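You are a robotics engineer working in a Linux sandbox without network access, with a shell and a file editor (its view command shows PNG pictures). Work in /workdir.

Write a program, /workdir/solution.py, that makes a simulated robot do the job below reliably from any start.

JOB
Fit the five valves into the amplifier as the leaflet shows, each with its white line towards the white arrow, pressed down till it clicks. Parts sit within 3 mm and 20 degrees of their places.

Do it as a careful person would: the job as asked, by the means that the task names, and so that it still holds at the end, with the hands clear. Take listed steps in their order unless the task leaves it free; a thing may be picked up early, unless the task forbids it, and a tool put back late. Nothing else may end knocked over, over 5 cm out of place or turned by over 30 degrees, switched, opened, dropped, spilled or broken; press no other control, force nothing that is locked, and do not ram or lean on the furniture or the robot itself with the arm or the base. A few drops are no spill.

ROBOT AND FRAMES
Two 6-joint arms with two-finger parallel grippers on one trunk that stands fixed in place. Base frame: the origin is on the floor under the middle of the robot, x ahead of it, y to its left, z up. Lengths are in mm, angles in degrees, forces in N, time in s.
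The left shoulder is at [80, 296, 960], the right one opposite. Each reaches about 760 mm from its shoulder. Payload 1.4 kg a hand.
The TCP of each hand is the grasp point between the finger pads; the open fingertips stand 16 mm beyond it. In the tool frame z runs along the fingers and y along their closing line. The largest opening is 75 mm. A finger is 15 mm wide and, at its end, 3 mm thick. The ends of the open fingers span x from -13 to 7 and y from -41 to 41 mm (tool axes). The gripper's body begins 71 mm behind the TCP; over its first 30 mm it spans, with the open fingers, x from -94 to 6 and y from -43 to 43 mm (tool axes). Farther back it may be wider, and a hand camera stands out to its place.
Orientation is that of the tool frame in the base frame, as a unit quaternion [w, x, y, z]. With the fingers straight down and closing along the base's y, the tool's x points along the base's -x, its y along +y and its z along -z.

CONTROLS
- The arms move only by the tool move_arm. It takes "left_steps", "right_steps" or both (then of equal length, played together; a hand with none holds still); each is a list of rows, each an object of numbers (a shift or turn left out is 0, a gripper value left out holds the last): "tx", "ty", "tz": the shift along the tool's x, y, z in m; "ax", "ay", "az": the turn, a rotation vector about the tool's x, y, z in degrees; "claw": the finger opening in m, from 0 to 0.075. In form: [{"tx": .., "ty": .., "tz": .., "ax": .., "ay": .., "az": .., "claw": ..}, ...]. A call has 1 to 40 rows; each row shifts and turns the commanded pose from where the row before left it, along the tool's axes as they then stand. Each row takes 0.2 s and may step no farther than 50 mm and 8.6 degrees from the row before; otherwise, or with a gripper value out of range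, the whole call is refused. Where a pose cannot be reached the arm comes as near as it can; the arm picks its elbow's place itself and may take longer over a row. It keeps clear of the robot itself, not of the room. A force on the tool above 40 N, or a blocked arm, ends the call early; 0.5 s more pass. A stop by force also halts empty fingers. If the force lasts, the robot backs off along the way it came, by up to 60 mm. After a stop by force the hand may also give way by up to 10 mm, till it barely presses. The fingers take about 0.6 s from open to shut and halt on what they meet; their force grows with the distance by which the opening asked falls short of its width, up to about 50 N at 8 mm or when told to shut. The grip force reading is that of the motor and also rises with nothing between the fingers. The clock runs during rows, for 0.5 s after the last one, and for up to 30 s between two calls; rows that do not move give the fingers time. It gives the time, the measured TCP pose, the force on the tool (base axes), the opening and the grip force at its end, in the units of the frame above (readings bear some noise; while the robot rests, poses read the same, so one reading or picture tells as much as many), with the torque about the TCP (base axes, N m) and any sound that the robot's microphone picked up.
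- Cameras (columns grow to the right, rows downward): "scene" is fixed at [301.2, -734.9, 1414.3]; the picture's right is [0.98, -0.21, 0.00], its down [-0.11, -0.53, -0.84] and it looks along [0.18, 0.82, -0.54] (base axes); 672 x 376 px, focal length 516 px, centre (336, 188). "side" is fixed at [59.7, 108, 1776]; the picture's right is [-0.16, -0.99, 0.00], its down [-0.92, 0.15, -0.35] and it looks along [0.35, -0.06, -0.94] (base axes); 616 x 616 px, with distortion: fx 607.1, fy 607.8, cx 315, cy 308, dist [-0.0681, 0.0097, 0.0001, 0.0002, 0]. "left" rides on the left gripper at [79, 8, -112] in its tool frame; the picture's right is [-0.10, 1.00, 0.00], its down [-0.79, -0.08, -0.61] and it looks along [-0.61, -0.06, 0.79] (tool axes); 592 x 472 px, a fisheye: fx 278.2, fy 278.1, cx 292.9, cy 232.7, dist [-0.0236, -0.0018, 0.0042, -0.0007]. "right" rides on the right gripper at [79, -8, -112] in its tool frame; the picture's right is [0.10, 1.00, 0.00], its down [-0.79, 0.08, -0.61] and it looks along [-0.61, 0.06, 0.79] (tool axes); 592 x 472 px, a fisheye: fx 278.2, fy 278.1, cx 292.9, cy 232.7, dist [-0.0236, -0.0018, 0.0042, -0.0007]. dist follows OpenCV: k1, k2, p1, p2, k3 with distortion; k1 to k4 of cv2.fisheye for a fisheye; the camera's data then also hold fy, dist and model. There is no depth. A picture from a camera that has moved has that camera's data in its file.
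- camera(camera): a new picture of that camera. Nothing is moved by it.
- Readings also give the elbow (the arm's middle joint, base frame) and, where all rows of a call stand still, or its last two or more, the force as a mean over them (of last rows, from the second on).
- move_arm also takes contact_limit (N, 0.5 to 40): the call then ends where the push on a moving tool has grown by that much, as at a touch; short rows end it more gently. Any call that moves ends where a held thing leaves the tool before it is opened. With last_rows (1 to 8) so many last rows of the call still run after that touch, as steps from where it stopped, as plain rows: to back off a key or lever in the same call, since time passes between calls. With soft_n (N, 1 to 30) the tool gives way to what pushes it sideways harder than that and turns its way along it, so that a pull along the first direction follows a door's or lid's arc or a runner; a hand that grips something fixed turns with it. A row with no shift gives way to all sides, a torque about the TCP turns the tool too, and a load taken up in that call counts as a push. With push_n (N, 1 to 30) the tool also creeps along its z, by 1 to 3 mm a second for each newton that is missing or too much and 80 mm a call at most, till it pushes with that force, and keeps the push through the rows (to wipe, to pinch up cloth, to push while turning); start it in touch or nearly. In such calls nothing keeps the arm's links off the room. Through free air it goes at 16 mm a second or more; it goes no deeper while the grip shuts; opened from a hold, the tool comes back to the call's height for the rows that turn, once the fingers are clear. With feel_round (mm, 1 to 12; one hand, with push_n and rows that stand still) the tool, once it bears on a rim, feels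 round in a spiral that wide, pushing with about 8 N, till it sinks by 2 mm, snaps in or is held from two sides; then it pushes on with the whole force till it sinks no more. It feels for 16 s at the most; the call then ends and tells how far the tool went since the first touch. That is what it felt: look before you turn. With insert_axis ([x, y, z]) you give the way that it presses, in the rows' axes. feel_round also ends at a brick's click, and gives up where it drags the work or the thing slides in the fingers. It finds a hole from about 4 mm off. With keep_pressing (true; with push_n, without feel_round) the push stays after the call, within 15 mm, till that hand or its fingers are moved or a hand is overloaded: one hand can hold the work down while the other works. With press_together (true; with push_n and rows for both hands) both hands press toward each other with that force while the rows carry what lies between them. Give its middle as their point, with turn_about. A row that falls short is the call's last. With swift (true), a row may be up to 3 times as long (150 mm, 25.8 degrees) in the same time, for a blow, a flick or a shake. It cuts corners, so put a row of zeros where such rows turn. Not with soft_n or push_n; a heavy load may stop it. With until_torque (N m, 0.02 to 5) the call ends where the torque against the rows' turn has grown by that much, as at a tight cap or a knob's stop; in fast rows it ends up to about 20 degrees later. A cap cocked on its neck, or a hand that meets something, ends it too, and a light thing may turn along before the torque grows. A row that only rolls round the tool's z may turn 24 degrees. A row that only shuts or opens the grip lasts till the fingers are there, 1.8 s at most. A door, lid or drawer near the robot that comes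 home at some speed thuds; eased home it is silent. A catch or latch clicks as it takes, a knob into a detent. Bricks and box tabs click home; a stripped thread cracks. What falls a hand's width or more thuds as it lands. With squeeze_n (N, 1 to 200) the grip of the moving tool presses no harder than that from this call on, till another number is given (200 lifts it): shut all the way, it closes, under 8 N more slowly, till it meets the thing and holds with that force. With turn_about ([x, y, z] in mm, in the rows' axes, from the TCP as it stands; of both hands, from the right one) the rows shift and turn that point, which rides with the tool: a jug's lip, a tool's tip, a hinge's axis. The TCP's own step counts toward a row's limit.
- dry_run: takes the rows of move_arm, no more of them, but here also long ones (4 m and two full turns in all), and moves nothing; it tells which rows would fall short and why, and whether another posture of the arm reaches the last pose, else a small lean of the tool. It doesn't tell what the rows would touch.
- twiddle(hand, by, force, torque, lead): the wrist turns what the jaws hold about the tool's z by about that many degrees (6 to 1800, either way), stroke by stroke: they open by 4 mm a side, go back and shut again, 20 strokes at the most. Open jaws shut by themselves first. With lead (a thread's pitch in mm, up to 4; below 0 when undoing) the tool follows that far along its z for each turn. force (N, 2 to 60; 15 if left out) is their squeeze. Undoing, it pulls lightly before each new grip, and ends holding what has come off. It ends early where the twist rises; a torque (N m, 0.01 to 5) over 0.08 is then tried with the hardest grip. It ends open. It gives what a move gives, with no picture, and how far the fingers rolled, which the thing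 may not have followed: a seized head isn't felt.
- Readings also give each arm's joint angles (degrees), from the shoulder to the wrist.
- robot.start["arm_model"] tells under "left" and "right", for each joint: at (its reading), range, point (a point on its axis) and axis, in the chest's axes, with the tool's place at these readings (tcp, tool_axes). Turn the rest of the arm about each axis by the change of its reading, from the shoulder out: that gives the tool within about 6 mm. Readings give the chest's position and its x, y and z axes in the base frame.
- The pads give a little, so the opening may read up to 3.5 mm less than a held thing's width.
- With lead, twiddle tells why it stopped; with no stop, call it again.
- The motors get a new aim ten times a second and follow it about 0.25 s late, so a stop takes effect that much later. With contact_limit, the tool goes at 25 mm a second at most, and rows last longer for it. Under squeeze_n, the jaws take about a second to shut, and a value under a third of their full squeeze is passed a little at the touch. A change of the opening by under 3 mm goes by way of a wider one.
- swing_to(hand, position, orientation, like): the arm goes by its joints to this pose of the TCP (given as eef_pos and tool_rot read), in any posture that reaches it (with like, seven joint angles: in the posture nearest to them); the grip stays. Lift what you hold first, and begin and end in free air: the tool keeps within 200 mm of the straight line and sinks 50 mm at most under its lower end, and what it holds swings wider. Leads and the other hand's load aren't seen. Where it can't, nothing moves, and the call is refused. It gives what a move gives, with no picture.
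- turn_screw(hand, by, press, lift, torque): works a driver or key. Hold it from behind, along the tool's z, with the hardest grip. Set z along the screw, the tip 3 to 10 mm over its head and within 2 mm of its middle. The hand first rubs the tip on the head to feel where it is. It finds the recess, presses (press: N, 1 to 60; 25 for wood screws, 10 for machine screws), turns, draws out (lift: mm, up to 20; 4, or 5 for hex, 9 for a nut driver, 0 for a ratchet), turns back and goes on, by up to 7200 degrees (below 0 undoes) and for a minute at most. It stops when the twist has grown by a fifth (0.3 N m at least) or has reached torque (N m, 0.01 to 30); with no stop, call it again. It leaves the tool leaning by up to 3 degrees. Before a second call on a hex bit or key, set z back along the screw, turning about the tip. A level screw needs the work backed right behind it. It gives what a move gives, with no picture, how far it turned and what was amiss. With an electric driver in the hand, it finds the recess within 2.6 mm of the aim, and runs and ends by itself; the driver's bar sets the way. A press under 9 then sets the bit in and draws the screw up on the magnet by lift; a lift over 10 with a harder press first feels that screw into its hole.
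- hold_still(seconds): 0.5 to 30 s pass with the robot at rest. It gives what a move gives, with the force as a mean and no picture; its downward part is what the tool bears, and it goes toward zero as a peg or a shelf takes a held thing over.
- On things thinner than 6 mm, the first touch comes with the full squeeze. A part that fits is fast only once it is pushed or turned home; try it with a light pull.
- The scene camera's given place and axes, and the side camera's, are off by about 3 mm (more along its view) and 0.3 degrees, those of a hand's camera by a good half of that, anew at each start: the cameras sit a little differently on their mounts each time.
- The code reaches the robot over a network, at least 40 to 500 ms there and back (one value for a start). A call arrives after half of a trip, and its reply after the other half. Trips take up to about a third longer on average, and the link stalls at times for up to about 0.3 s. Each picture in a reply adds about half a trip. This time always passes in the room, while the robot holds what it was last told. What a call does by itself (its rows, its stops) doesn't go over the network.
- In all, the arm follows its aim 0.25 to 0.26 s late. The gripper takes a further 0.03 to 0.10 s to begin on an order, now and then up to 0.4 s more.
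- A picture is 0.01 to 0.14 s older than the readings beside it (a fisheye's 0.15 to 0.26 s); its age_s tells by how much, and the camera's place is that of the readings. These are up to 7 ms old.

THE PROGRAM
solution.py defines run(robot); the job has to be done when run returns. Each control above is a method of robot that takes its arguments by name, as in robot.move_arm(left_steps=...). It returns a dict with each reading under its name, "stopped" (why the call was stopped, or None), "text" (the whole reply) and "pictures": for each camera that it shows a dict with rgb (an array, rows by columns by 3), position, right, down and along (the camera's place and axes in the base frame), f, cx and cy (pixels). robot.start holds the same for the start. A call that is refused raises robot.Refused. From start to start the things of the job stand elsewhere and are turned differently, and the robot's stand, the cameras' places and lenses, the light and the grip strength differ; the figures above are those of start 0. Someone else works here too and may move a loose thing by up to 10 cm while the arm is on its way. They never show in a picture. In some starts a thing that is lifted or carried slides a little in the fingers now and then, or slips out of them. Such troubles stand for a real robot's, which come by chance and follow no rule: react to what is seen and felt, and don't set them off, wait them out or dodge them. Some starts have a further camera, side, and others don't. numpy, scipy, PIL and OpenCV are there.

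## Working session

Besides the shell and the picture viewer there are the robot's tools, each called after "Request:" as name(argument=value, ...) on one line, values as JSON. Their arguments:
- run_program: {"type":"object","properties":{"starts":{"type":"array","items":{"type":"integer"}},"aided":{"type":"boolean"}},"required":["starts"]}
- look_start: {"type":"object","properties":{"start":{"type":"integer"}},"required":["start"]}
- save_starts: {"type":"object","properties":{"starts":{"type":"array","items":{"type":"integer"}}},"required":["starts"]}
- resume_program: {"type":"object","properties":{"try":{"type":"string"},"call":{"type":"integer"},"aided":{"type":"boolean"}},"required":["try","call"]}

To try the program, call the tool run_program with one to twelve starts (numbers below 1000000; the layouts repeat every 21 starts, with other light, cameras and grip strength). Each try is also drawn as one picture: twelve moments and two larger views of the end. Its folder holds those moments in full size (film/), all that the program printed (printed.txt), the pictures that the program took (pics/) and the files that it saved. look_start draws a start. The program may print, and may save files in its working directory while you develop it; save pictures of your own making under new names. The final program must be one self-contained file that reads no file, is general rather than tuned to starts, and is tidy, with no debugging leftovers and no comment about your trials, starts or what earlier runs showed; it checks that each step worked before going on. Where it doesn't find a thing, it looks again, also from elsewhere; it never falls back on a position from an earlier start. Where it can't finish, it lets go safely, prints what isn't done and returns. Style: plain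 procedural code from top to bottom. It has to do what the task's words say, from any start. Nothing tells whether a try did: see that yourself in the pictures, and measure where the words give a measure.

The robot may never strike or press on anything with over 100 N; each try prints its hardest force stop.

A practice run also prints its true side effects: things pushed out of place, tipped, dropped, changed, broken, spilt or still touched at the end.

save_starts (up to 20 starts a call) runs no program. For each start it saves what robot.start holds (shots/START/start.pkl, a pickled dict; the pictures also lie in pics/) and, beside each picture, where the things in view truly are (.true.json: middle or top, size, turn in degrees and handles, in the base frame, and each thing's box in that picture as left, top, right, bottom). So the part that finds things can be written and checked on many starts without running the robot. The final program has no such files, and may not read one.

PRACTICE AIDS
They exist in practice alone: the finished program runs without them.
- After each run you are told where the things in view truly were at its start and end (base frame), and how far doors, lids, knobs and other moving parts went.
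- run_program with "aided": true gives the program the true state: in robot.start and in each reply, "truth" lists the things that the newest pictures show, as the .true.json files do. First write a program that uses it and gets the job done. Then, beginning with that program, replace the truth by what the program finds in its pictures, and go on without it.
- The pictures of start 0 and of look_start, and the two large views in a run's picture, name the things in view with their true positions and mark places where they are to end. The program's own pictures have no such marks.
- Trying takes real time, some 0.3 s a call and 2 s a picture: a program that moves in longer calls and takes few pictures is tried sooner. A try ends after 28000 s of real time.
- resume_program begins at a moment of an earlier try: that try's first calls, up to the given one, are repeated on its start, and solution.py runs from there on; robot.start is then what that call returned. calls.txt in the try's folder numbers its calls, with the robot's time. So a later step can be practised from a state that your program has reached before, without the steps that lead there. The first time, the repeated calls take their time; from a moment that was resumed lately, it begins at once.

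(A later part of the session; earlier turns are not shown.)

```bash
cd /workdir && ls && wc -l src/*
```

```text
build.sh
edges.py
exp
kin.py
lib.py
m.png
m1.png
m_leaf.png
m_scene.png
m_side.png
mock.py
mont.py
pics
runs
shots
sm.sh
solution.py
src
src_v1
start0
summ.py
summ2.py
summ3.py
t1.pkl
t1.py
t10.py
t11.py
t12.py
t13.py
t14.py
t15.py
t16.pkl
t16.py
t17.pkl
t17.py
t18.py
t19.py
t2.py
t20.py
t21.py
t22.py
t23.py
t24.py
t25.py
t26.py
t27.pkl
t27.py
t28.py
t29.py
t3.py
t30.py
t31.pkl
t31.py
t32.py
t33.pkl
t33.py
t34.py
t35.py
t36.py
t37.py
t4.py
t5.py
t6.py
t7.py
t8.py
t9.pkl
t9.py
vis.py
   98 src/a_head.py
  203 src/b_arms.py
  183 src/c_picture.py
  196 src/d_valve.py
  219 src/e_plan.py
  192 src/f_see.py
  225 src/g_act.py
   60 src/h_run.py
 1376 total
```

```bash
cd /workdir && cat src/a_head.py src/b_arms.py
```

```text
"""Fit five valves into the amplifier, in the leaflet's order, white lines towards the arrows.

Lengths are in mm and angles in degrees, in the robot's base frame. All seeing is done with the
two hand cameras, by fitting outline models of the amplifier and the valves to their pictures.
"""
from itertools import product

import cv2
import numpy as np
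from scipy.optimize import least_squares
from scipy.spatial.transform import Rotation

UP = np.array([0.0, 0.0, 1.0])
CAMERA = np.array([79.0, 0.0, -112.0])  # a hand's camera in its tool frame
TABLE, RACK_TOP, RACK_SEAT, CHASSIS = 760.0, 788.0, 781.0, 812.8

# The sockets V1 to V5: the valve that the leaflet shows in each, and its place along the row.
ORDER = ["small", "small", "power", "power", "rectifier"]
SOCKET_Y = [100.0, 58.0, 8.0, -44.0, -97.0]
RING = {"small": (820.0, 11.5, 7.07), "power": (824.2, 16.1, 10.6), "rectifier": (824.2, 16.1, 10.6)}

# Each valve from its pins up. Outlines are (height, radius) along the glass, the getter dome, the base and the
# plates; rims are the circles of dome, mica discs and base. line is the white line on the side (from, to, radius,
# half width), stripe its continuation over the top, and plain the contrast at which it counts as seen. tint is the
# range of the base's warmth, lying the height of the middle and the slope of the axis when it lies on its side.
SHAPE = {
    "small": dict(
        height=56, radius=10.5, width=19.8, grip=46, lying=(10.5, 0), tint=(-0.15, 0.15), plain=0.14,
        outlines=[[(9, 10.65), (46, 10.5), (50, 9.7), (54, 7)], [(47, 8.5), (50, 7.8), (53, 5)], [(21, 6.95), (35, 6.9)]],
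        rims=[(45.8, 8.9), (37.6, 8.8), (18.7, 8.9), (7.5, 8.6)],
        line=(9.1, 42, 10.2, 1.35), stripe=[(47, 10.3), (50, 9.7), (52.3, 8.5), (54, 7), (55.2, 4.8)]),
    "power": dict(
        height=87, radius=16, width=27.6, grip=72, lying=(15, -2), tint=(0.25, 0.7), plain=0.25,
        outlines=[[(35, 14.6), (75, 14.3), (82, 11), (86, 5.6)], [(77.5, 13), (81, 10.4), (84.5, 6.6)],
                  [(13, 15.5), (33, 15.9)], [(45, 9.5), (60, 9.4)]],
        rims=[(78.3, 12.1), (66.6, 11.9), (39.4, 12), (32.6, 14.3), (13.2, 15.5)],
        line=(12.1, 32.6, 15.9, 2), stripe=[(78.5, 13), (82, 11), (84, 8.7), (86, 5.6), (86.7, 3)]),
    "rectifier": dict(
        height=108, radius=21.5, width=41, grip=74, lying=(22, 6), tint=(-0.15, 0.2), plain=0.25,
        outlines=[[(35, 14.7), (48, 17.5), (62, 20.6), (72, 21.2), (84, 18.8), (94, 16.4), (101, 12.5)],
                  [(100, 12.5), (104, 9.3), (107, 6.4)], [(14, 15.7), (33, 15.7)], [(46, 11.8), (84, 11.6)]],
        rims=[(100.4, 12), (89.1, 12.3), (39.8, 11.5), (33.7, 14.6), (13.4, 15.4)],
        line=(12.7, 33.5, 16, 1.9), stripe=[(103, 11), (104.5, 9.5), (106, 7.5), (107.2, 5.2), (107.8, 3)]),
}


# ---------------------------------------------------------------- geometry

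def spin(vector):
    """The rotation matrix of a rotation vector in degrees."""
    return Rotation.from_rotvec(np.array(vector, float), degrees=True).as_matrix()


def spin_of(matrix):
    return Rotation.from_matrix(matrix).as_rotvec(degrees=True)


def rx(angle):
    c, s = np.cos(np.radians(angle)), np.sin(np.radians(angle))
    return np.array([[1, 0, 0], [0, c, -s], [0, s, c]])


def ry(angle):
    c, s = np.cos(np.radians(angle)), np.sin(np.radians(angle))
    return np.array([[c, 0, s], [0, 1, 0], [-s, 0, c]])


def rz(angle):
    c, s = np.cos(np.radians(angle)), np.sin(np.radians(angle))
    return np.array([[c, -s, 0], [s, c, 0], [0, 0, 1]])


def unit(v):
    return v / (np.linalg.norm(v, axis=-1, keepdims=True) + 1e-9)


def heading(angle):
    """The level unit vector (or vectors) of a compass angle."""
    a = np.radians(angle)
    return np.stack([np.cos(a), np.sin(a), 0 * a], -1)


def bearing(v):
    return np.degrees(np.arctan2(v[1], v[0]))


def wrap(angle):
    return (angle + 180) % 360 - 180


def tool(azimuth, tilt):
    """Fingers leaning from straight down towards the azimuth, closing level."""
    return rz(azimuth) @ ry(180 - tilt)


def azimuth_of(R):
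    return bearing(R[:, 1]) - 90



def align(a, b):
    """The smallest rotation that takes direction a to direction b."""
    normal = np.cross(a, b)
    return spin(unit(normal) * np.degrees(np.arctan2(np.linalg.norm(normal), a @ b)))


# ---------------------------------------------------------------- the arms

SIDE = {"left": 1, "right": -1}
LOWEST, HIGHEST = np.array([-148, -88, 24, -88, 2, -118]), np.array([173, 118, 175, 88, 178, 118])
PLAY = np.array([0.22, 1.05, 0.8, 0.7, 0.6, 0.6])  # degrees by which each joint trails its command
STIFFNESS = np.array([80, 80, 80, 10, 10, 10])  # N m per radian
JOB = {}  # the robot, its newest readings, the arms, and all that has been found on the table


def forward(hand, q):
    """The tool's pose at six joint angles."""
    s = SIDE[hand]
    R = rz(-s * q[0])
    p = (60, 300 * s, 960) + R @ (20, 0, 0)
    for bend, link in ((q[1], (0, 0, 264)), (q[2] - 90, (245, 0, 60)), (q[3], (74, 0, 0))):
        R = R @ ry(bend)
        p = p + R @ link
    R = R @ rz(s * (q[4] - 90)) @ rx(-s * q[5])
    return p + R @ (166.3, 0, -44), R @ ry(90)


def inverse(hand, p, R):
    """The joint angles for a pose of the tool; out of reach, those of the stretched arm."""
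    s, upper, fore = SIDE[hand], 264, np.hypot(245, 60)
    wrist = p - R @ (44, 0, 166.3) - (60, 300 * s, 960)
    M = rz(-bearing(wrist)) @ R @ ry(-90)
    pitch, yaw = bearing((M[0, 0], -M[2, 0])), np.degrees(np.arcsin(np.clip(M[1, 0], -1, 1)))
    roll = bearing((rz(-yaw) @ ry(-pitch) @ M)[1:, 1])
    out = np.hypot(*wrist[:2]) - 20 - 74 * np.cos(np.radians(pitch))
    up = wrist[2] + 74 * np.sin(np.radians(pitch))
    d = np.clip(np.hypot(out, up), 40, upper + fore - 0.01)
    lift = bearing((up, out)) - np.degrees(np.arccos((upper ** 2 + d * d - fore ** 2) / (2 * upper * d)))
    elbow = 180 + bearing((245, 60)) - np.degrees(np.arccos((upper ** 2 + fore ** 2 - d * d) / (2 * upper * fore)))
    return np.array([-s * bearing(wrist), lift, elbow, pitch - lift - elbow + 90, 90 + s * yaw, -s * roll])


def margin(q):
    """The degrees left to the nearest joint limit; those of the stretching elbow gain little reach, and count half."""
    return min(((q - LOWEST) * (1, 1, 0.5, 1, 1, 1)).min(), (HIGHEST - q).min())


def shoulder(arm):
    return np.array([60, 300 * SIDE[arm["hand"]], 960])


def reading(arm, name):
    return JOB["readings"][arm["hand"] + "_" + name]


def read_pose(arm):
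    w, x, y, z = reading(arm, "tool_rot")
    return np.array(reading(arm, "eef_pos"), float), Rotation.from_quat([x, y, z, w]).as_matrix()


def read_joints(arm):
    return inverse(arm["hand"], *read_pose(arm))


def true_pose(arm, q=None):
    """Where the tool really is: the readings, corrected by the arm's calibration and its latest sighting."""
    p, R = forward(arm["hand"], (read_joints(arm) if q is None else q) + arm["offsets"][:6])
    return p + arm["offsets"][6:] + arm["shift"], arm["twist"] @ R


def joints_for(arm, p, R):
    return inverse(arm["hand"], p - arm["offsets"][6:] - arm["shift"], arm["twist"].T @ R) - arm["offsets"][:6]


def within_reach(arm, p, R):
    """Joint angles for a pose, which is drawn towards the shoulder if the arm would be too stretched."""
    inwards = unit((shoulder(arm) - p) * (1, 1, 0))
    for drawn in range(0, 100, 2):
        q = joints_for(arm, p + drawn * inwards, R)
        if q[2] > LOWEST[2] + 8:
            break
    return np.clip(q, LOWEST + 5, HIGHEST - 5)


def calibrate():
    """Fit the amplifier's place and each arm's joint offsets and base shift to all sightings so far."""
    amp, arms = JOB["amp"], JOB["arms"]

    def misfit(x):
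        amp.update(xy=x[:2], yaw=x[2])
        parts = []
        for arm, offsets in zip(arms, x[3:].reshape(2, 9)):
            arm.update(offsets=offsets, shift=np.zeros(3), twist=np.eye(3))
            parts.append(offsets / (1, 1.5, 2, 2.5, 2.5, 2.5, 4, 4, 4))
            for q, place, attitude in arm["sightings"]:
                p, R = true_pose(arm, q)
                parts += [(p - on_amp(amp, place)) / 3, spin_of(R @ (rz(x[2]) @ attitude).T)]
        return np.concatenate(parts)

    guess = np.r_[amp["xy"], amp["yaw"], arms[0]["offsets"], arms[1]["offsets"]]
    misfit(least_squares(misfit, guess, loss="soft_l1", f_scale=2, x_scale="jac", max_nfev=8).x)


def play_rows(arm, rows, **options):
    """Run rows of one arm; False if the robot stopped them or fell short."""
    for i in range(0, len(rows), 40):
        JOB["readings"] = JOB["robot"].move_arm(**{arm["hand"] + "_steps": rows[i:i + 40]}, **options)
        JOB["clicked"] |= "snap" in str(JOB["readings"].get("heard"))
        if JOB["readings"]["stopped"] or "out of reach" in JOB["readings"]["text"]:
            arm.update(aim=read_pose(arm), adrift=True)
            return False
    return True


def command(arm, path, rest=3):
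    """Aim at joint angles one after the other, and rest at the last."""
    rows = []
    for q in path:
        (p0, R0), (p, R) = arm["aim"], forward(arm["hand"], q)
        turn = spin_of(R0.T @ R)
        n = 1 + int(max(np.linalg.norm(p - p0) / 45, np.linalg.norm(turn) / 8))
        for i in range(n):
            shift = (p - p0) @ R0 @ spin(turn * i / n) / n / 1000
            rows.append(dict(zip(("tx", "ty", "tz", "ax", "ay", "az"), map(float, [*shift, *turn / n]))))
        arm["aim"] = (p, R)
    return play_rows(arm, rows + [{}] * rest)


def follow(arm, path, rest=3):
    """Go through joint angles, leading each joint by its play so that it really gets there."""
    way = np.clip(np.diff([read_joints(arm), *path], axis=0) / 0.08, -1, 1)
    aims = path + arm["trim"] + PLAY * way
    if not command(arm, aims, rest):
        return False
    missed = path[-1] - read_joints(arm)
    if rest and np.abs(missed).max() < 1:
        arm["trim"] = np.clip(arm["trim"] + 0.25 * missed * np.abs(way[-1]), -0.6, 0.6)
    return True


def straight(arm, start, end, pace):
    """Joint angles along the straight line between two poses."""
    (p0, R0), (p, R) = start, end
    turn = spin_of(R @ R0.T)
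    n = 1 + int(max(np.linalg.norm(p - p0) / pace, np.linalg.norm(turn) * 4 / pace))
    return [within_reach(arm, p0 + s * (p - p0), spin(s * turn) @ R0) for s in np.arange(1, n + 1) / n]


def glide(arm, p, R, pace=8, tries=1):
    """Go straight to a pose nearby; further tries take out what the readings show to be left."""
    for _ in range(tries):
        if not follow(arm, np.array(straight(arm, true_pose(arm), (p, R), pace))):
            return False
        if np.linalg.norm(true_pose(arm)[0] - p) < 0.6:
            break
    return True


def rise(arm, height, pace=8):
    p, R = true_pose(arm)
    return glide(arm, p + height * UP, R, pace)


def travel(arm, p, R):
    """Go up, across and down to a pose, no higher than what stands in between asks for."""
    start, things = true_pose(arm), obstacles(stray=0 if arm["load"] else 80)
    for level in np.arange(max(start[0][2], p[2]), 1100, 15).tolist() + [1100]:
        top, over = (np.r_[start[0][:2], level], start[1]), (np.r_[p[:2], level], R)
        a, b = within_reach(arm, *top), within_reach(arm, *over)
        across = np.linspace(a, b, 2 + int(np.max(np.abs(b - a) / (3.5, 3.5, 3.5, 6, 6, 6))))
        points = np.vstack([hand_points(arm, reading(arm, "gripper_width")), load_points(arm)])
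        if all(clearance(points, *true_pose(arm, q), things) > 20 for q in across):
            break
    if not follow(arm, np.array(straight(arm, start, top, 20)), rest=0):
        return False
    if arm["adrift"]:
        # After a stop the robot's aim is known only roughly; a swing sets it anew.
        x, y, z, w = Rotation.from_matrix(arm["aim"][1]).as_quat().tolist()
        try:
            JOB["readings"] = JOB["robot"].swing_to(hand=arm["hand"], position=arm["aim"][0].tolist(), orientation=[w, x, y, z])
            arm["adrift"] = False
        except JOB["robot"].Refused:
            pass
    return follow(arm, np.array([*across[1:], *straight(arm, over, (p, R), 15)]))


def park(arm):
    side = SIDE[arm["hand"]]
    p = np.array([330.0, 440 * side, 1030])
    return np.linalg.norm(true_pose(arm)[0] - p) < 50 or travel(arm, p, tool(25 * side, 25))


def set_opening(arm, width):
    return play_rows(arm, [{"claw": float(np.clip(width, 0, 75)) / 1000}] * (6 if width == 0 else 4), squeeze_n=40)


def leaning(arm, q, force):
    """The aim at which the soft joints, held at q, press with this force (N)."""
    p = forward(arm["hand"], q)[0]
    levers = np.array([forward(arm["hand"], q + np.degrees(1e-4) * e)[0] - p for e in np.eye(6)]) / 0.1
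    return q + np.degrees(levers @ force / STIFFNESS)
```

```bash
cd /workdir && cat src/c_picture.py src/d_valve.py
```

```text
# ---------------------------------------------------------------- pictures

def project(cam, points):
    d = (points - cam["p"]) @ cam["R"]
    r = np.hypot(d[..., 0], d[..., 1]) + 1e-9
    t = np.arctan2(r, d[..., 2])
    k, t2 = cam["k"], np.minimum(t * t, 2.0)
    scale = t * (1 + t2 * (k[0] + t2 * (k[1] + t2 * (k[2] + t2 * k[3])))) / r
    return d[..., :2] * scale[..., None] * cam["f"] + cam["c"]


def sample(image, uv):
    """The image's values at pixel positions (rows of them); zero outside."""
    uv = uv.astype(np.float32)
    return np.concatenate([cv2.remap(image, uv[i:i + 30000], None, cv2.INTER_LINEAR)
                           for i in range(0, len(uv), 30000)])


def blur(image, sigma):
    return cv2.GaussianBlur(image, (0, 0), sigma)


def slopes(image):
    return np.dstack([cv2.Scharr(image, cv2.CV_32F, 1, 0), cv2.Scharr(image, cv2.CV_32F, 0, 1)]) / 32


def moved(cam, shift, turn, about):
    Q = spin(turn)
    return dict(cam, p=Q @ (cam["p"] - about) + about + shift, R=Q @ cam["R"])


def finger_points(opening, side, steps):
    """Points along the four edges of a finger, in the tool frame."""
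    return np.array([(x, side * (opening / 2 + y), 16 - 64 * s) for s in np.linspace(0, 1, steps)
                     for x in (7 - 3 * s, -13 - 52 * s) for y in (0, 3 + 27 * s)])


def hand_parts(opening):
    """The corners of the two fingers, the gripper's body and its camera, in the tool frame."""
    body = [(x, y, z) for x in (-94, 6) for y in np.linspace(-75, 75, 7) for z in (-71, -110)]
    camera = [(x, y, z) for x in (0, 100) for y in (-28, 28) for z in (-100, -140)]
    return [finger_points(opening, 1, 5), finger_points(opening, -1, 5), np.array(body), np.array(camera)]


def hide(cam, parts):
    """Leave out of a picture what lies within the hulls of these sets of points."""
    free = np.ones(cam["free"].shape, np.uint8)
    for part in parts:
        cv2.fillConvexPoly(free, cv2.convexHull(project(cam, part).astype(np.int32)), 0)
    cam["free"] = cam["free"] * cv2.erode(free, np.ones((3, 3)), borderValue=0)
    cam["clear"] = cv2.erode(cam["free"], np.ones((7, 7)))


def develop(picture, tcp, rot, opening):
    """A camera record with the maps that the models are fitted to."""
    u, _, v = np.linalg.svd(np.array([picture["right"], picture["down"], picture["along"]], float).T)
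    cam = dict(p=np.array(picture["position"], float), R=u @ v, k=picture["dist"], tcp=tcp,
               f=np.array([picture["f"], picture["fy"]]), c=np.array([picture["cx"], picture["cy"]]))
    rgb = blur(picture["rgb"].astype(np.float32), 0.6)
    cam["free"] = cv2.circle(np.zeros(rgb.shape[:2], np.float32), [int(x) for x in cam["c"]], 291, 1, -1)
    hide(cam, [part @ rot.T + tcp for part in hand_parts(opening)[:3]])
    cam["grey"] = rgb.mean(2)
    cam["light"] = np.log(cam["grey"] + 12)
    cam["warmth"] = blur((rgb[..., 0] - rgb[..., 2]) / (rgb[..., 0] + rgb[..., 2] + 10), 0.5)
    cam["warmth"] -= np.median(cam["warmth"][(cam["free"] == 0) & (cam["grey"] > 20)])  # the hand itself is neutral grey
    # Edge strength by direction, as a doubled angle, so that an edge counts whichever side is brighter.
    level = ((cam["grey"] + 12) / blur(cam["grey"] + 12, 2.0))[..., None]
    g = np.stack([slopes(cam["light"]) * level, 3.5 * slopes(cam["warmth"]) * level ** 2])
    energy = (g ** 2).sum((0, 3))
    field = np.dstack([(g[..., 0] ** 2 - g[..., 1] ** 2).sum(0), 2 * (g[..., 0] * g[..., 1]).sum(0)])
    cam["edges"] = field * (cam["free"] / (energy * 0.5 + blur(energy, 2.0) + 0.03 ** 2))[..., None]
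    return cam


def from_above(cam, image, low, high, z, step):
    """The image laid on a level plane: rows along x, columns along y."""
    x, y = np.meshgrid(np.arange(low[0], high[0], step), np.arange(low[1], high[1], step), indexing="ij")
    return sample(image, project(cam, np.dstack([x, y, np.full(x.shape, z)])))


# ---------------------------------------------------------------- the amplifier

def on_amp(amp, local):
    """Base-frame points from points given by the row of sockets (x back, y along it, z as in the base)."""
    return np.asarray(local, float) @ rz(amp["yaw"]).T + (*amp["xy"], 0)


def socket_top(amp, index):
    return on_amp(amp, (0, SOCKET_Y[index], RING[ORDER[index]][0]))


def amp_edges(amp, eye):
    """Rows of (point, direction along the edge, direction to its brighter side) seen from the eye."""
    def arc(centre, radius, angles, sign):
        return np.hstack([centre + radius * heading(angles), heading(angles + 90), sign * heading(angles)])

    def segment(a, b, n, bright):
        a, b = np.array(a), np.array(b)
        along = np.linspace(0.2, 0.8, n)[:, None] * (b - a)
        return np.hstack([a + along, np.tile([*unit(b - a), *bright], (n, 1))])

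    eye = (eye - (*amp["xy"], 0)) @ rz(amp["yaw"])
    rows = [segment((-38.5, -195, 809.5), (-38.5, 195, 809.5), 24, (0, 0, -1))]
    for i, y in enumerate(SOCKET_Y):
        top, outer, bore = RING[ORDER[i]]
        facing = bearing(eye - (0, y, 0))
        rows.append(arc((0, y, CHASSIS), outer, facing + np.arange(-75, 76, 15), -1))
        if i >= amp["filled"]:
            rows.append(arc((0, y, top), outer, facing + np.arange(0, 360, 15), -1))
            rows.append(arc((0, y, top), bore, facing + np.arange(0, 360, 20), 1))
        tip, left, right = (-18.4, y, CHASSIS), (-34.3, y + 5.3, CHASSIS), (-34.3, y - 5.3, CHASSIS)
        rows += [segment(tip, left, 5, (0, -1, 0)), segment(tip, right, 5, (0, 1, 0)),
                 segment(left, right, 3, (1, 0, 0))]
    rows, turn = np.vstack(rows), rz(amp["yaw"]).T
    return on_amp(amp, rows[:, :3]), rows[:, 3:6] @ turn, rows[:, 6:] @ turn


def edge_normals(cam, points, along, bright):
    uv = project(cam, points)
    normal = unit(project(cam, points + 0.1 * along) - uv)[:, ::-1] * (-1, 1)
    return uv, normal * np.sign(((project(cam, points + 0.1 * bright) - uv) * normal).sum(1))[:, None]


def register(cam, amp, valves, reach):
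    """The camera, moved to where the amplifier's edges say it is, and the share of them that fit."""
    model = amp_edges(amp, cam["p"])
    uv, normal = edge_normals(cam, *model)
    seen = sample(cam["free"], uv[None])[0] > 0.99
    for valve in valves:
        seen &= ~covers(cam["p"], valve, model[0], 0)
    if seen.sum() < 60:
        return cam, 0.0
    model, uv, normal = [m[seen] for m in model], uv[seen], normal[seen]
    g = slopes(cam["light"])
    g = blur(g / (np.linalg.norm(g, axis=2, keepdims=True) + 0.04), 1.2) * cam["free"][..., None]
    shifts, middle, best = np.mgrid[-reach:reach:1.5, -reach:reach:1.5].reshape(2, -1).T, uv.mean(0), -np.inf
    for roll in np.arange(-1, 1.1, 0.25 if reach > 20 else 1) * reach / 10:
        for size in 1 + np.arange(-1, 1.1, 0.5 if reach > 20 else 1) * reach / 800:
            posed = middle + size * (uv - middle) @ rz(roll)[:2, :2]
            match = np.einsum("spk,pk->s", sample(g, posed[::2] + shifts[:, None]), normal[::2])
            if match.max() > best:
                best, target = match.max(), posed + shifts[match.argmax()]
    weight, x = np.ones(len(uv)), np.zeros(6)

    def misfit(x):
        off = project(moved(cam, x[:3], x[3:], cam["tcp"]), model[0]) - target
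        return np.r_[(off * normal).sum(1) * weight, x[:3] / 12, x[3:] / 3]

    x = least_squares(misfit, x).x
    for search in (4, 3, 2, 1.5, 1.5):
        uv, normal = edge_normals(moved(cam, x[:3], x[3:], cam["tcp"]), *model)
        steps = np.arange(-search - 1.5, search + 1.51, 0.25)
        profile = sample(cam["grey"], uv[:, None] + steps[:, None] * normal[:, None])
        rise, steps = profile[:, 4:] - profile[:, :-4], steps[2:-2]
        peak = (rise * np.exp(-0.5 * (steps / (search + 0.5)) ** 2)).argmax(1)
        height = rise[np.arange(len(uv)), peak]
        top = (np.maximum(rise - 0.6 * height[:, None], 0) + 1e-9) * (np.abs(steps - steps[peak, None]) <= 1.25)
        target, weight = uv + normal * (top @ steps / top.sum(1))[:, None], height > 4
        x = least_squares(misfit, x, loss="cauchy", f_scale=0.2 + 0.2 * search, max_nfev=12).x
    fitted = dict(moved(cam, x[:3], x[3:], cam["tcp"]), tcp=cam["tcp"] + x[:3], share=seen.mean())
    return fitted, np.mean(weight & (np.abs(misfit(x)[:-6]) < 0.6))


def spot_amp(cam):
    """Search a picture for the row of five white rings."""
    low, best = np.array([350.0, -450.0]), (-1, None)
    plan = from_above(cam, cam["light"], low, (850, 300), 821, 2)
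    plan = np.minimum(cv2.morphologyEx(plan, cv2.MORPH_TOPHAT, np.ones((7, 7))), 0.5)
    plan *= from_above(cam, cam["free"], low, (850, 300), 821, 2)
    for yaw in range(-40, 41, 4):
        for size in (0.88, 0.92, 0.96, 1, 1.04, 1.08, 1.12):
            pattern = np.zeros((141, 141), np.float32)
            for y, kind in zip(SOCKET_Y, ORDER):
                centre = [int(round(v)) for v in 70 + size * y / 2 * heading(yaw + 90)[1::-1]]
                for radius, value in ((RING[kind][1] + 8, -0.4), (RING[kind][1], 1.2), (RING[kind][2] - 1, -1)):
                    cv2.circle(pattern, centre, int(round(size * radius / 2)), value, -1)
            match = cv2.filter2D(plan, -1, pattern / np.abs(pattern).sum())
            if match.max() > best[0]:
                xy = low + 2 * np.array(np.unravel_index(match.argmax(), match.shape))
                best = (match.max(), dict(xy=xy, yaw=float(yaw), filled=0))
    return best[1]



# ---------------------------------------------------------------- valves in pictures

def outline_samples(kind, spacing):
    """Rows of (height, radius, slope of the radius) along a valve's outlines, and of (height, radius, angle)
    along the near halves of its rims."""
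    sides, rims = [], []
    for line in SHAPE[kind]["outlines"]:
        for (z0, r0), (z1, r1) in zip(line, line[1:]):
            n = max(1, round(np.hypot(z1 - z0, r1 - r0) / spacing))
            sides += [(z0 + s * (z1 - z0), r0 + s * (r1 - r0), (r1 - r0) / (z1 - z0)) for s in (np.arange(n) + 0.5) / n]
    for z, r in SHAPE[kind]["rims"]:
        rims += [(z, r, a) for a in np.linspace(-1.3, 1.3, round(3.5 * r / spacing))]
    return np.array(sides), np.array(rims)


def body_edges(cam, kind, feet, axes, spacing):
    """Points on a valve's edges, the edges' directions there and whether they show, for many poses at once."""
    sides, rims = outline_samples(kind, spacing)
    height = ((cam["p"] - feet) * axes).sum(1, keepdims=True)
    level = cam["p"] - feet - height * axes
    towards, feet, axes = unit(level)[:, None], feet[:, None], axes[:, None]
    cosine = (sides[:, 1] + sides[:, 2] * (height - sides[:, 0])) / np.linalg.norm(level, axis=1, keepdims=True)
    edge = np.arccos(np.clip(cosine, -1, 1))
    angle = np.hstack([edge, -edge, np.tile(rims[:, 2], (len(feet), 1))])[..., None]
    z, r, slope = np.vstack([sides, sides, rims]).T[..., None]
    out = np.cos(angle) * towards + np.sin(angle) * np.cross(axes, towards)
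    points, n = feet + z * axes + r * out, 2 * len(sides)
    along = np.hstack([np.cross(out - slope * axes, points - cam["p"])[:, :n], np.cross(axes, out[:, n:])])
    return points, unit(along), np.hstack([np.abs(cosine) < 1] * 2 + [np.ones((len(feet), len(rims)))])


def line_edges(kind, feet, axes, lines):
    """The same for the sides and ends of the white line."""
    low, high, radius, half = SHAPE[kind]["line"]
    rows = [(z, y, 1) for z in np.linspace(low + 1.5, high - 1.5, 10) for y in (-half, half)]
    rows += [(z, y, 0) for z in ((low, low) if kind == "small" else (low, high)) for y in (-half / 2, 0, half / 2)]
    z, y, upright = np.array(rows).T[..., None]
    axes, across = axes[:, None], np.cross(axes, lines)[:, None]
    points = (feet + radius * lines)[:, None] + z * axes + y * across
    return points, upright * axes + (1 - upright) * across, np.ones(points.shape[:2])


def edge_match(cam, field, points, along):
    """Where points lie in the picture, and how well it shows edges of the given directions there."""
    uv = project(cam, points)
    e, (x, y) = sample(field, uv), np.moveaxis(unit(project(cam, points + 0.1 * along) - uv), -1, 0)
    return uv, e[..., 0] * (y * y - x * x) - e[..., 1] * 2 * x * y


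def view_axes(cam, point):
    """The directions across and up the picture at a point, and that of the ray to it."""
    ray = unit(point - cam["p"])
    across = unit(np.cross(ray, UP))
    return np.array([across, np.cross(across, ray), ray])


def facing(cam, foot, axis, line):
    """The cosine of the angle round a valve from its line to the camera."""
    return line @ unit(np.cross(np.cross(axis, cam["p"] - foot), axis))


def fit_valve(cams, kind, foot, axis, spread, lean, line=None, effort=1.0):
    """The foot, axis and line near a guess that fit the pictures best, and how well. spread (mm) and lean
    (degrees) hold, as three rows each, the directions in which the guess may be off, and by how much."""
    random, centre = np.random.default_rng(0), 0.6 * SHAPE[kind]["height"]
    mean, scatter = np.zeros(7), np.eye(7)
    lined = [line is not None and facing(cam, foot, axis, line) > 0.5 for cam in cams]
    for count, softness in [(1500, 1.6), (400, 1.2), (300, 0.8)] + [(200, 0.6)] * 2 + [(150, 0.5)] * 7:
        x = mean + random.standard_normal((int(effort * count), 7)) @ scatter
        axes = unit(axis + np.cross(np.radians(x[:, 3:6] @ lean), axis))
        feet, score = foot + centre * (axis - axes) + x[:, :3] @ spread, 0
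        if any(lined):
            lines = unit(np.cross(np.cross(axes, line + 0.1 * x[:, 6:] * np.cross(axis, line)), axes))
        for cam, line_shows in zip(cams, lined):
            edges = [body_edges(cam, kind, feet, axes, 2.5)] + ([line_edges(kind, feet, axes, lines)] if line_shows else [])
            points, along, shown = map(np.hstack, zip(*edges))
            uv, match = edge_match(cam, blur(cam["edges"], softness), points, along)
            clear = sample(cam["clear"], uv.mean(0)[None])
            score = score + (match * shown * clear).sum(1) / max(clear.sum(), 0.5 * clear.size) / len(cams)
        best = np.argsort(0.002 * (x ** 2).sum(1) - score)[:20]
        mean = x[best[:8]].mean(0)
        scatter = np.linalg.cholesky(1.3 * np.cov(x[best].T) + 0.15 * scatter.T @ scatter).T
    best = best[:8]
    return feet[best].mean(0), unit(axes[best].mean(0)), unit(lines[best].mean(0)) if any(lined) else line, score[best[0]]


def line_evidence(cam, kind, foot, axis):
    """Directions all round a valve, and how much the picture speaks for the white line running along each."""
    low, high, radius, half = SHAPE[kind]["line"]
    lines, evidence = heading(np.arange(0, 360, 2)) @ align(UP, axis).T, 0
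    side = [(z, radius) for z in np.linspace(low + 2, high - 2, 8)]
    for path, weight in ((np.array(side), 1), (np.array(SHAPE[kind]["stripe"]), 0.5)):
        (z, r), (dz, dr) = path.T[..., None], unit(np.gradient(path, axis=0)).T[..., None]
        points, normals = foot + z * axis + r * lines[:, None], dz * lines[:, None] - dr * axis
        aside = (half + 1.6) * np.cross(axis, lines)[:, None]
        left, centre, right = [sample(cam["light"], project(cam, points + s * aside)) for s in (-1, 0, 1)]
        shown = np.clip(((normals * unit(cam["p"] - points)).sum(2) - 0.25) / 0.3, 0, 1) * sample(cam["clear"], project(cam, points))
        contrast = np.clip(centre - 0.7 * np.maximum(left, right) - 0.3 * np.minimum(left, right), -0.1, 0.6)
        evidence = evidence + weight * (shown * (contrast - 0.08)).mean(1)
    return lines, np.mean([np.roll(evidence, i) for i in range(-2, 3)], 0)


def wrong_colour(cam, valve):
    """By how much the base and the grey plates of a supposed valve are off their colours."""
    kind, foot, axis, excess = valve["kind"], valve["foot"], valve["axis"], 0
    for heights, (low, high) in (((15, 28), SHAPE[kind]["tint"]), ((38, SHAPE[kind]["height"] - 8), (-0.13, 0.14))):
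        centres = foot + np.linspace(*heights, 8)[:, None, None] * axis
        points = centres + 0.7 * SHAPE[kind]["radius"] * heading(np.arange(0, 360, 45)) @ align(UP, axis).T
        near_side = ((points - centres) * (cam["p"] - foot)).sum(2) > 0
        warmth = np.median(sample(cam["warmth"], project(cam, points))[near_side])
        excess += max(0, low - warmth, warmth - high)
    return excess


def resting_feet(kind, places, axis):
    """The feet of valves that stand or lie with their middles over places."""
    floor, half = floor_at(places), SHAPE[kind]["height"] / 2
    level = np.where(floor == RACK_TOP, RACK_SEAT, floor) + half if axis[2] > 0.7 else floor + SHAPE[kind]["lying"][0]
    return np.c_[places, level] - half * axis


def lying_axes(kind, directions):
    return unit(heading(np.array(directions)) + np.tan(np.radians(SHAPE[kind]["lying"][1])) * UP)


def rough_scores(cam, kind, feet, axis):
    points, along, shown = body_edges(cam, kind, feet, np.tile(axis, (len(feet), 1)), 6)
    return (edge_match(cam, blur(cam["edges"], 1.6), points, along)[1] * shown).mean(1)


def fit_resting(cam, kind, foot, axis, depth, effort=1.0):
    """Fit a valve that stands or lies still, within a few millimetres across the ray and depth along it."""
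    spread = view_axes(cam, foot + axis * SHAPE[kind]["height"] / 2) * [[2.5], [2.5], [depth]]
    lean = np.diag((0.7, 0.7, 0 if axis[2] > 0.7 else 4))
    foot, axis, _, score = fit_valve([cam], kind, foot, axis, spread, lean, None, effort)
    return dict(kind=kind, foot=foot, axis=axis, score=score)


def spot_valves(cam, kind, places):
    """The likeliest poses, standing or lying, of a kind of valve at any of the places."""
    greyness, found = (blur(cam["warmth"], 12) - blur(cam["warmth"], 2.5) + 1) * cam["clear"], []
    for axes, budget in ((UP[None], 3000), (lying_axes(kind, range(0, 360, 10)), 600)):
        middles = resting_feet(kind, places, axes[0]) + axes[0] * SHAPE[kind]["height"] / 2
        chosen = places[np.argsort(-sample(greyness, project(cam, middles)[:, None])[:, 0])[:budget]]
        scores = np.array([rough_scores(cam, kind, resting_feet(kind, chosen, axis), axis) for axis in axes])
        for _ in range(3 if len(axes) == 1 else 4):
            way, i = np.unravel_index(scores.argmax(), scores.shape)
            valve = fit_resting(cam, kind, resting_feet(kind, chosen[i:i + 1], axes[way])[0], axes[way], 4, effort=0.35)
            found.append(dict(valve, eye=cam["p"], score=valve["score"] - 0.8 * wrong_colour(cam, valve)))
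            scores[np.ix_(axes @ axes[way] > 0, np.linalg.norm(chosen - chosen[i], axis=1) < 20)] = -1
    return [valve for valve in found if valve["score"] > 0.3]


def covers(eye, valve, points, border=5):
    """Whether points lie within a valve's outline, and a border round it, as seen from the eye."""
    shape = SHAPE[valve["kind"]]
    centres = valve["foot"] + np.linspace(14, shape["height"] - 10, 12)[:, None] * valve["axis"] - eye
    return np.linalg.norm(np.cross(centres, unit(points - eye)[..., None, :]), axis=-1).min(-1) < shape["radius"] + border


def agreed_valves(sightings, known):
    """Add to the known valves those on which the sightings from several places agree best."""
    def support(a):
        alike = [b for b in sightings if b["kind"] == a["kind"] and a["axis"] @ b["axis"] > 0.9
                 and np.linalg.norm(middle(a) - middle(b)) < 22]
        votes = sum(b["score"] - (0.28 if standing(a) else 0.32) for b in alike) + 0.1 * a["score"]
        return votes * (0.7 if a["kind"] == "small" else 1)

    valves = list(known)
    while True:
        sightings = [s for s in sightings if sum(v["kind"] == s["kind"] for v in valves) < ORDER.count(s["kind"])
                     and not any(covers(s["eye"], v, middle(s)) or np.linalg.norm(middle(v) - middle(s)) < 28 for v in valves)]
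        best = max(sightings, key=support, default=None)
        if best is None or support(best) < 0.13:
            return valves
        valves.append(dict(kind=best["kind"], foot=best["foot"], axis=best["axis"], line=None, hints=0, sure=False, seated=False))


def spot_rack(cams):
    """Search pictures for the rack: a board of light wood."""
    low, high = np.array([200.0, -450.0]), (850, 650)
    plans = np.array([[from_above(cam, image, low, high, RACK_TOP, 4) for image in
                       (cam["clear"], cam["light"] + 3 * np.minimum(cam["warmth"], 0.23))] for cam in cams])
    plan = (plans[:, 0] * plans[:, 1]).sum(0) / (plans[:, 0].sum(0) + 1e-6)
    plan = np.where(plans[:, 0].sum(0) > 0.5, plan, np.median(plan[plan > 0])).astype(np.float32)
    (x, y), best = np.mgrid[-140:141:4, -140:141:4], (0.2, None)
    for yaw in range(-90, 90, 2):
        c, s, _ = heading(yaw)
        out = np.maximum(np.abs(c * x + s * y) - 75, np.abs(c * y - s * x) - 95)
        inner, outer = (out < 0) & (out > -25), (out > 0) & (out < 20)
        match = cv2.filter2D(plan, -1, inner / inner.sum() - outer / outer.sum())
        if match.max() > best[0]:
            best = (match.max(), dict(xy=low + 4 * np.array(np.unravel_index(match.argmax(), match.shape)), yaw=yaw))
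    return best[1]
```

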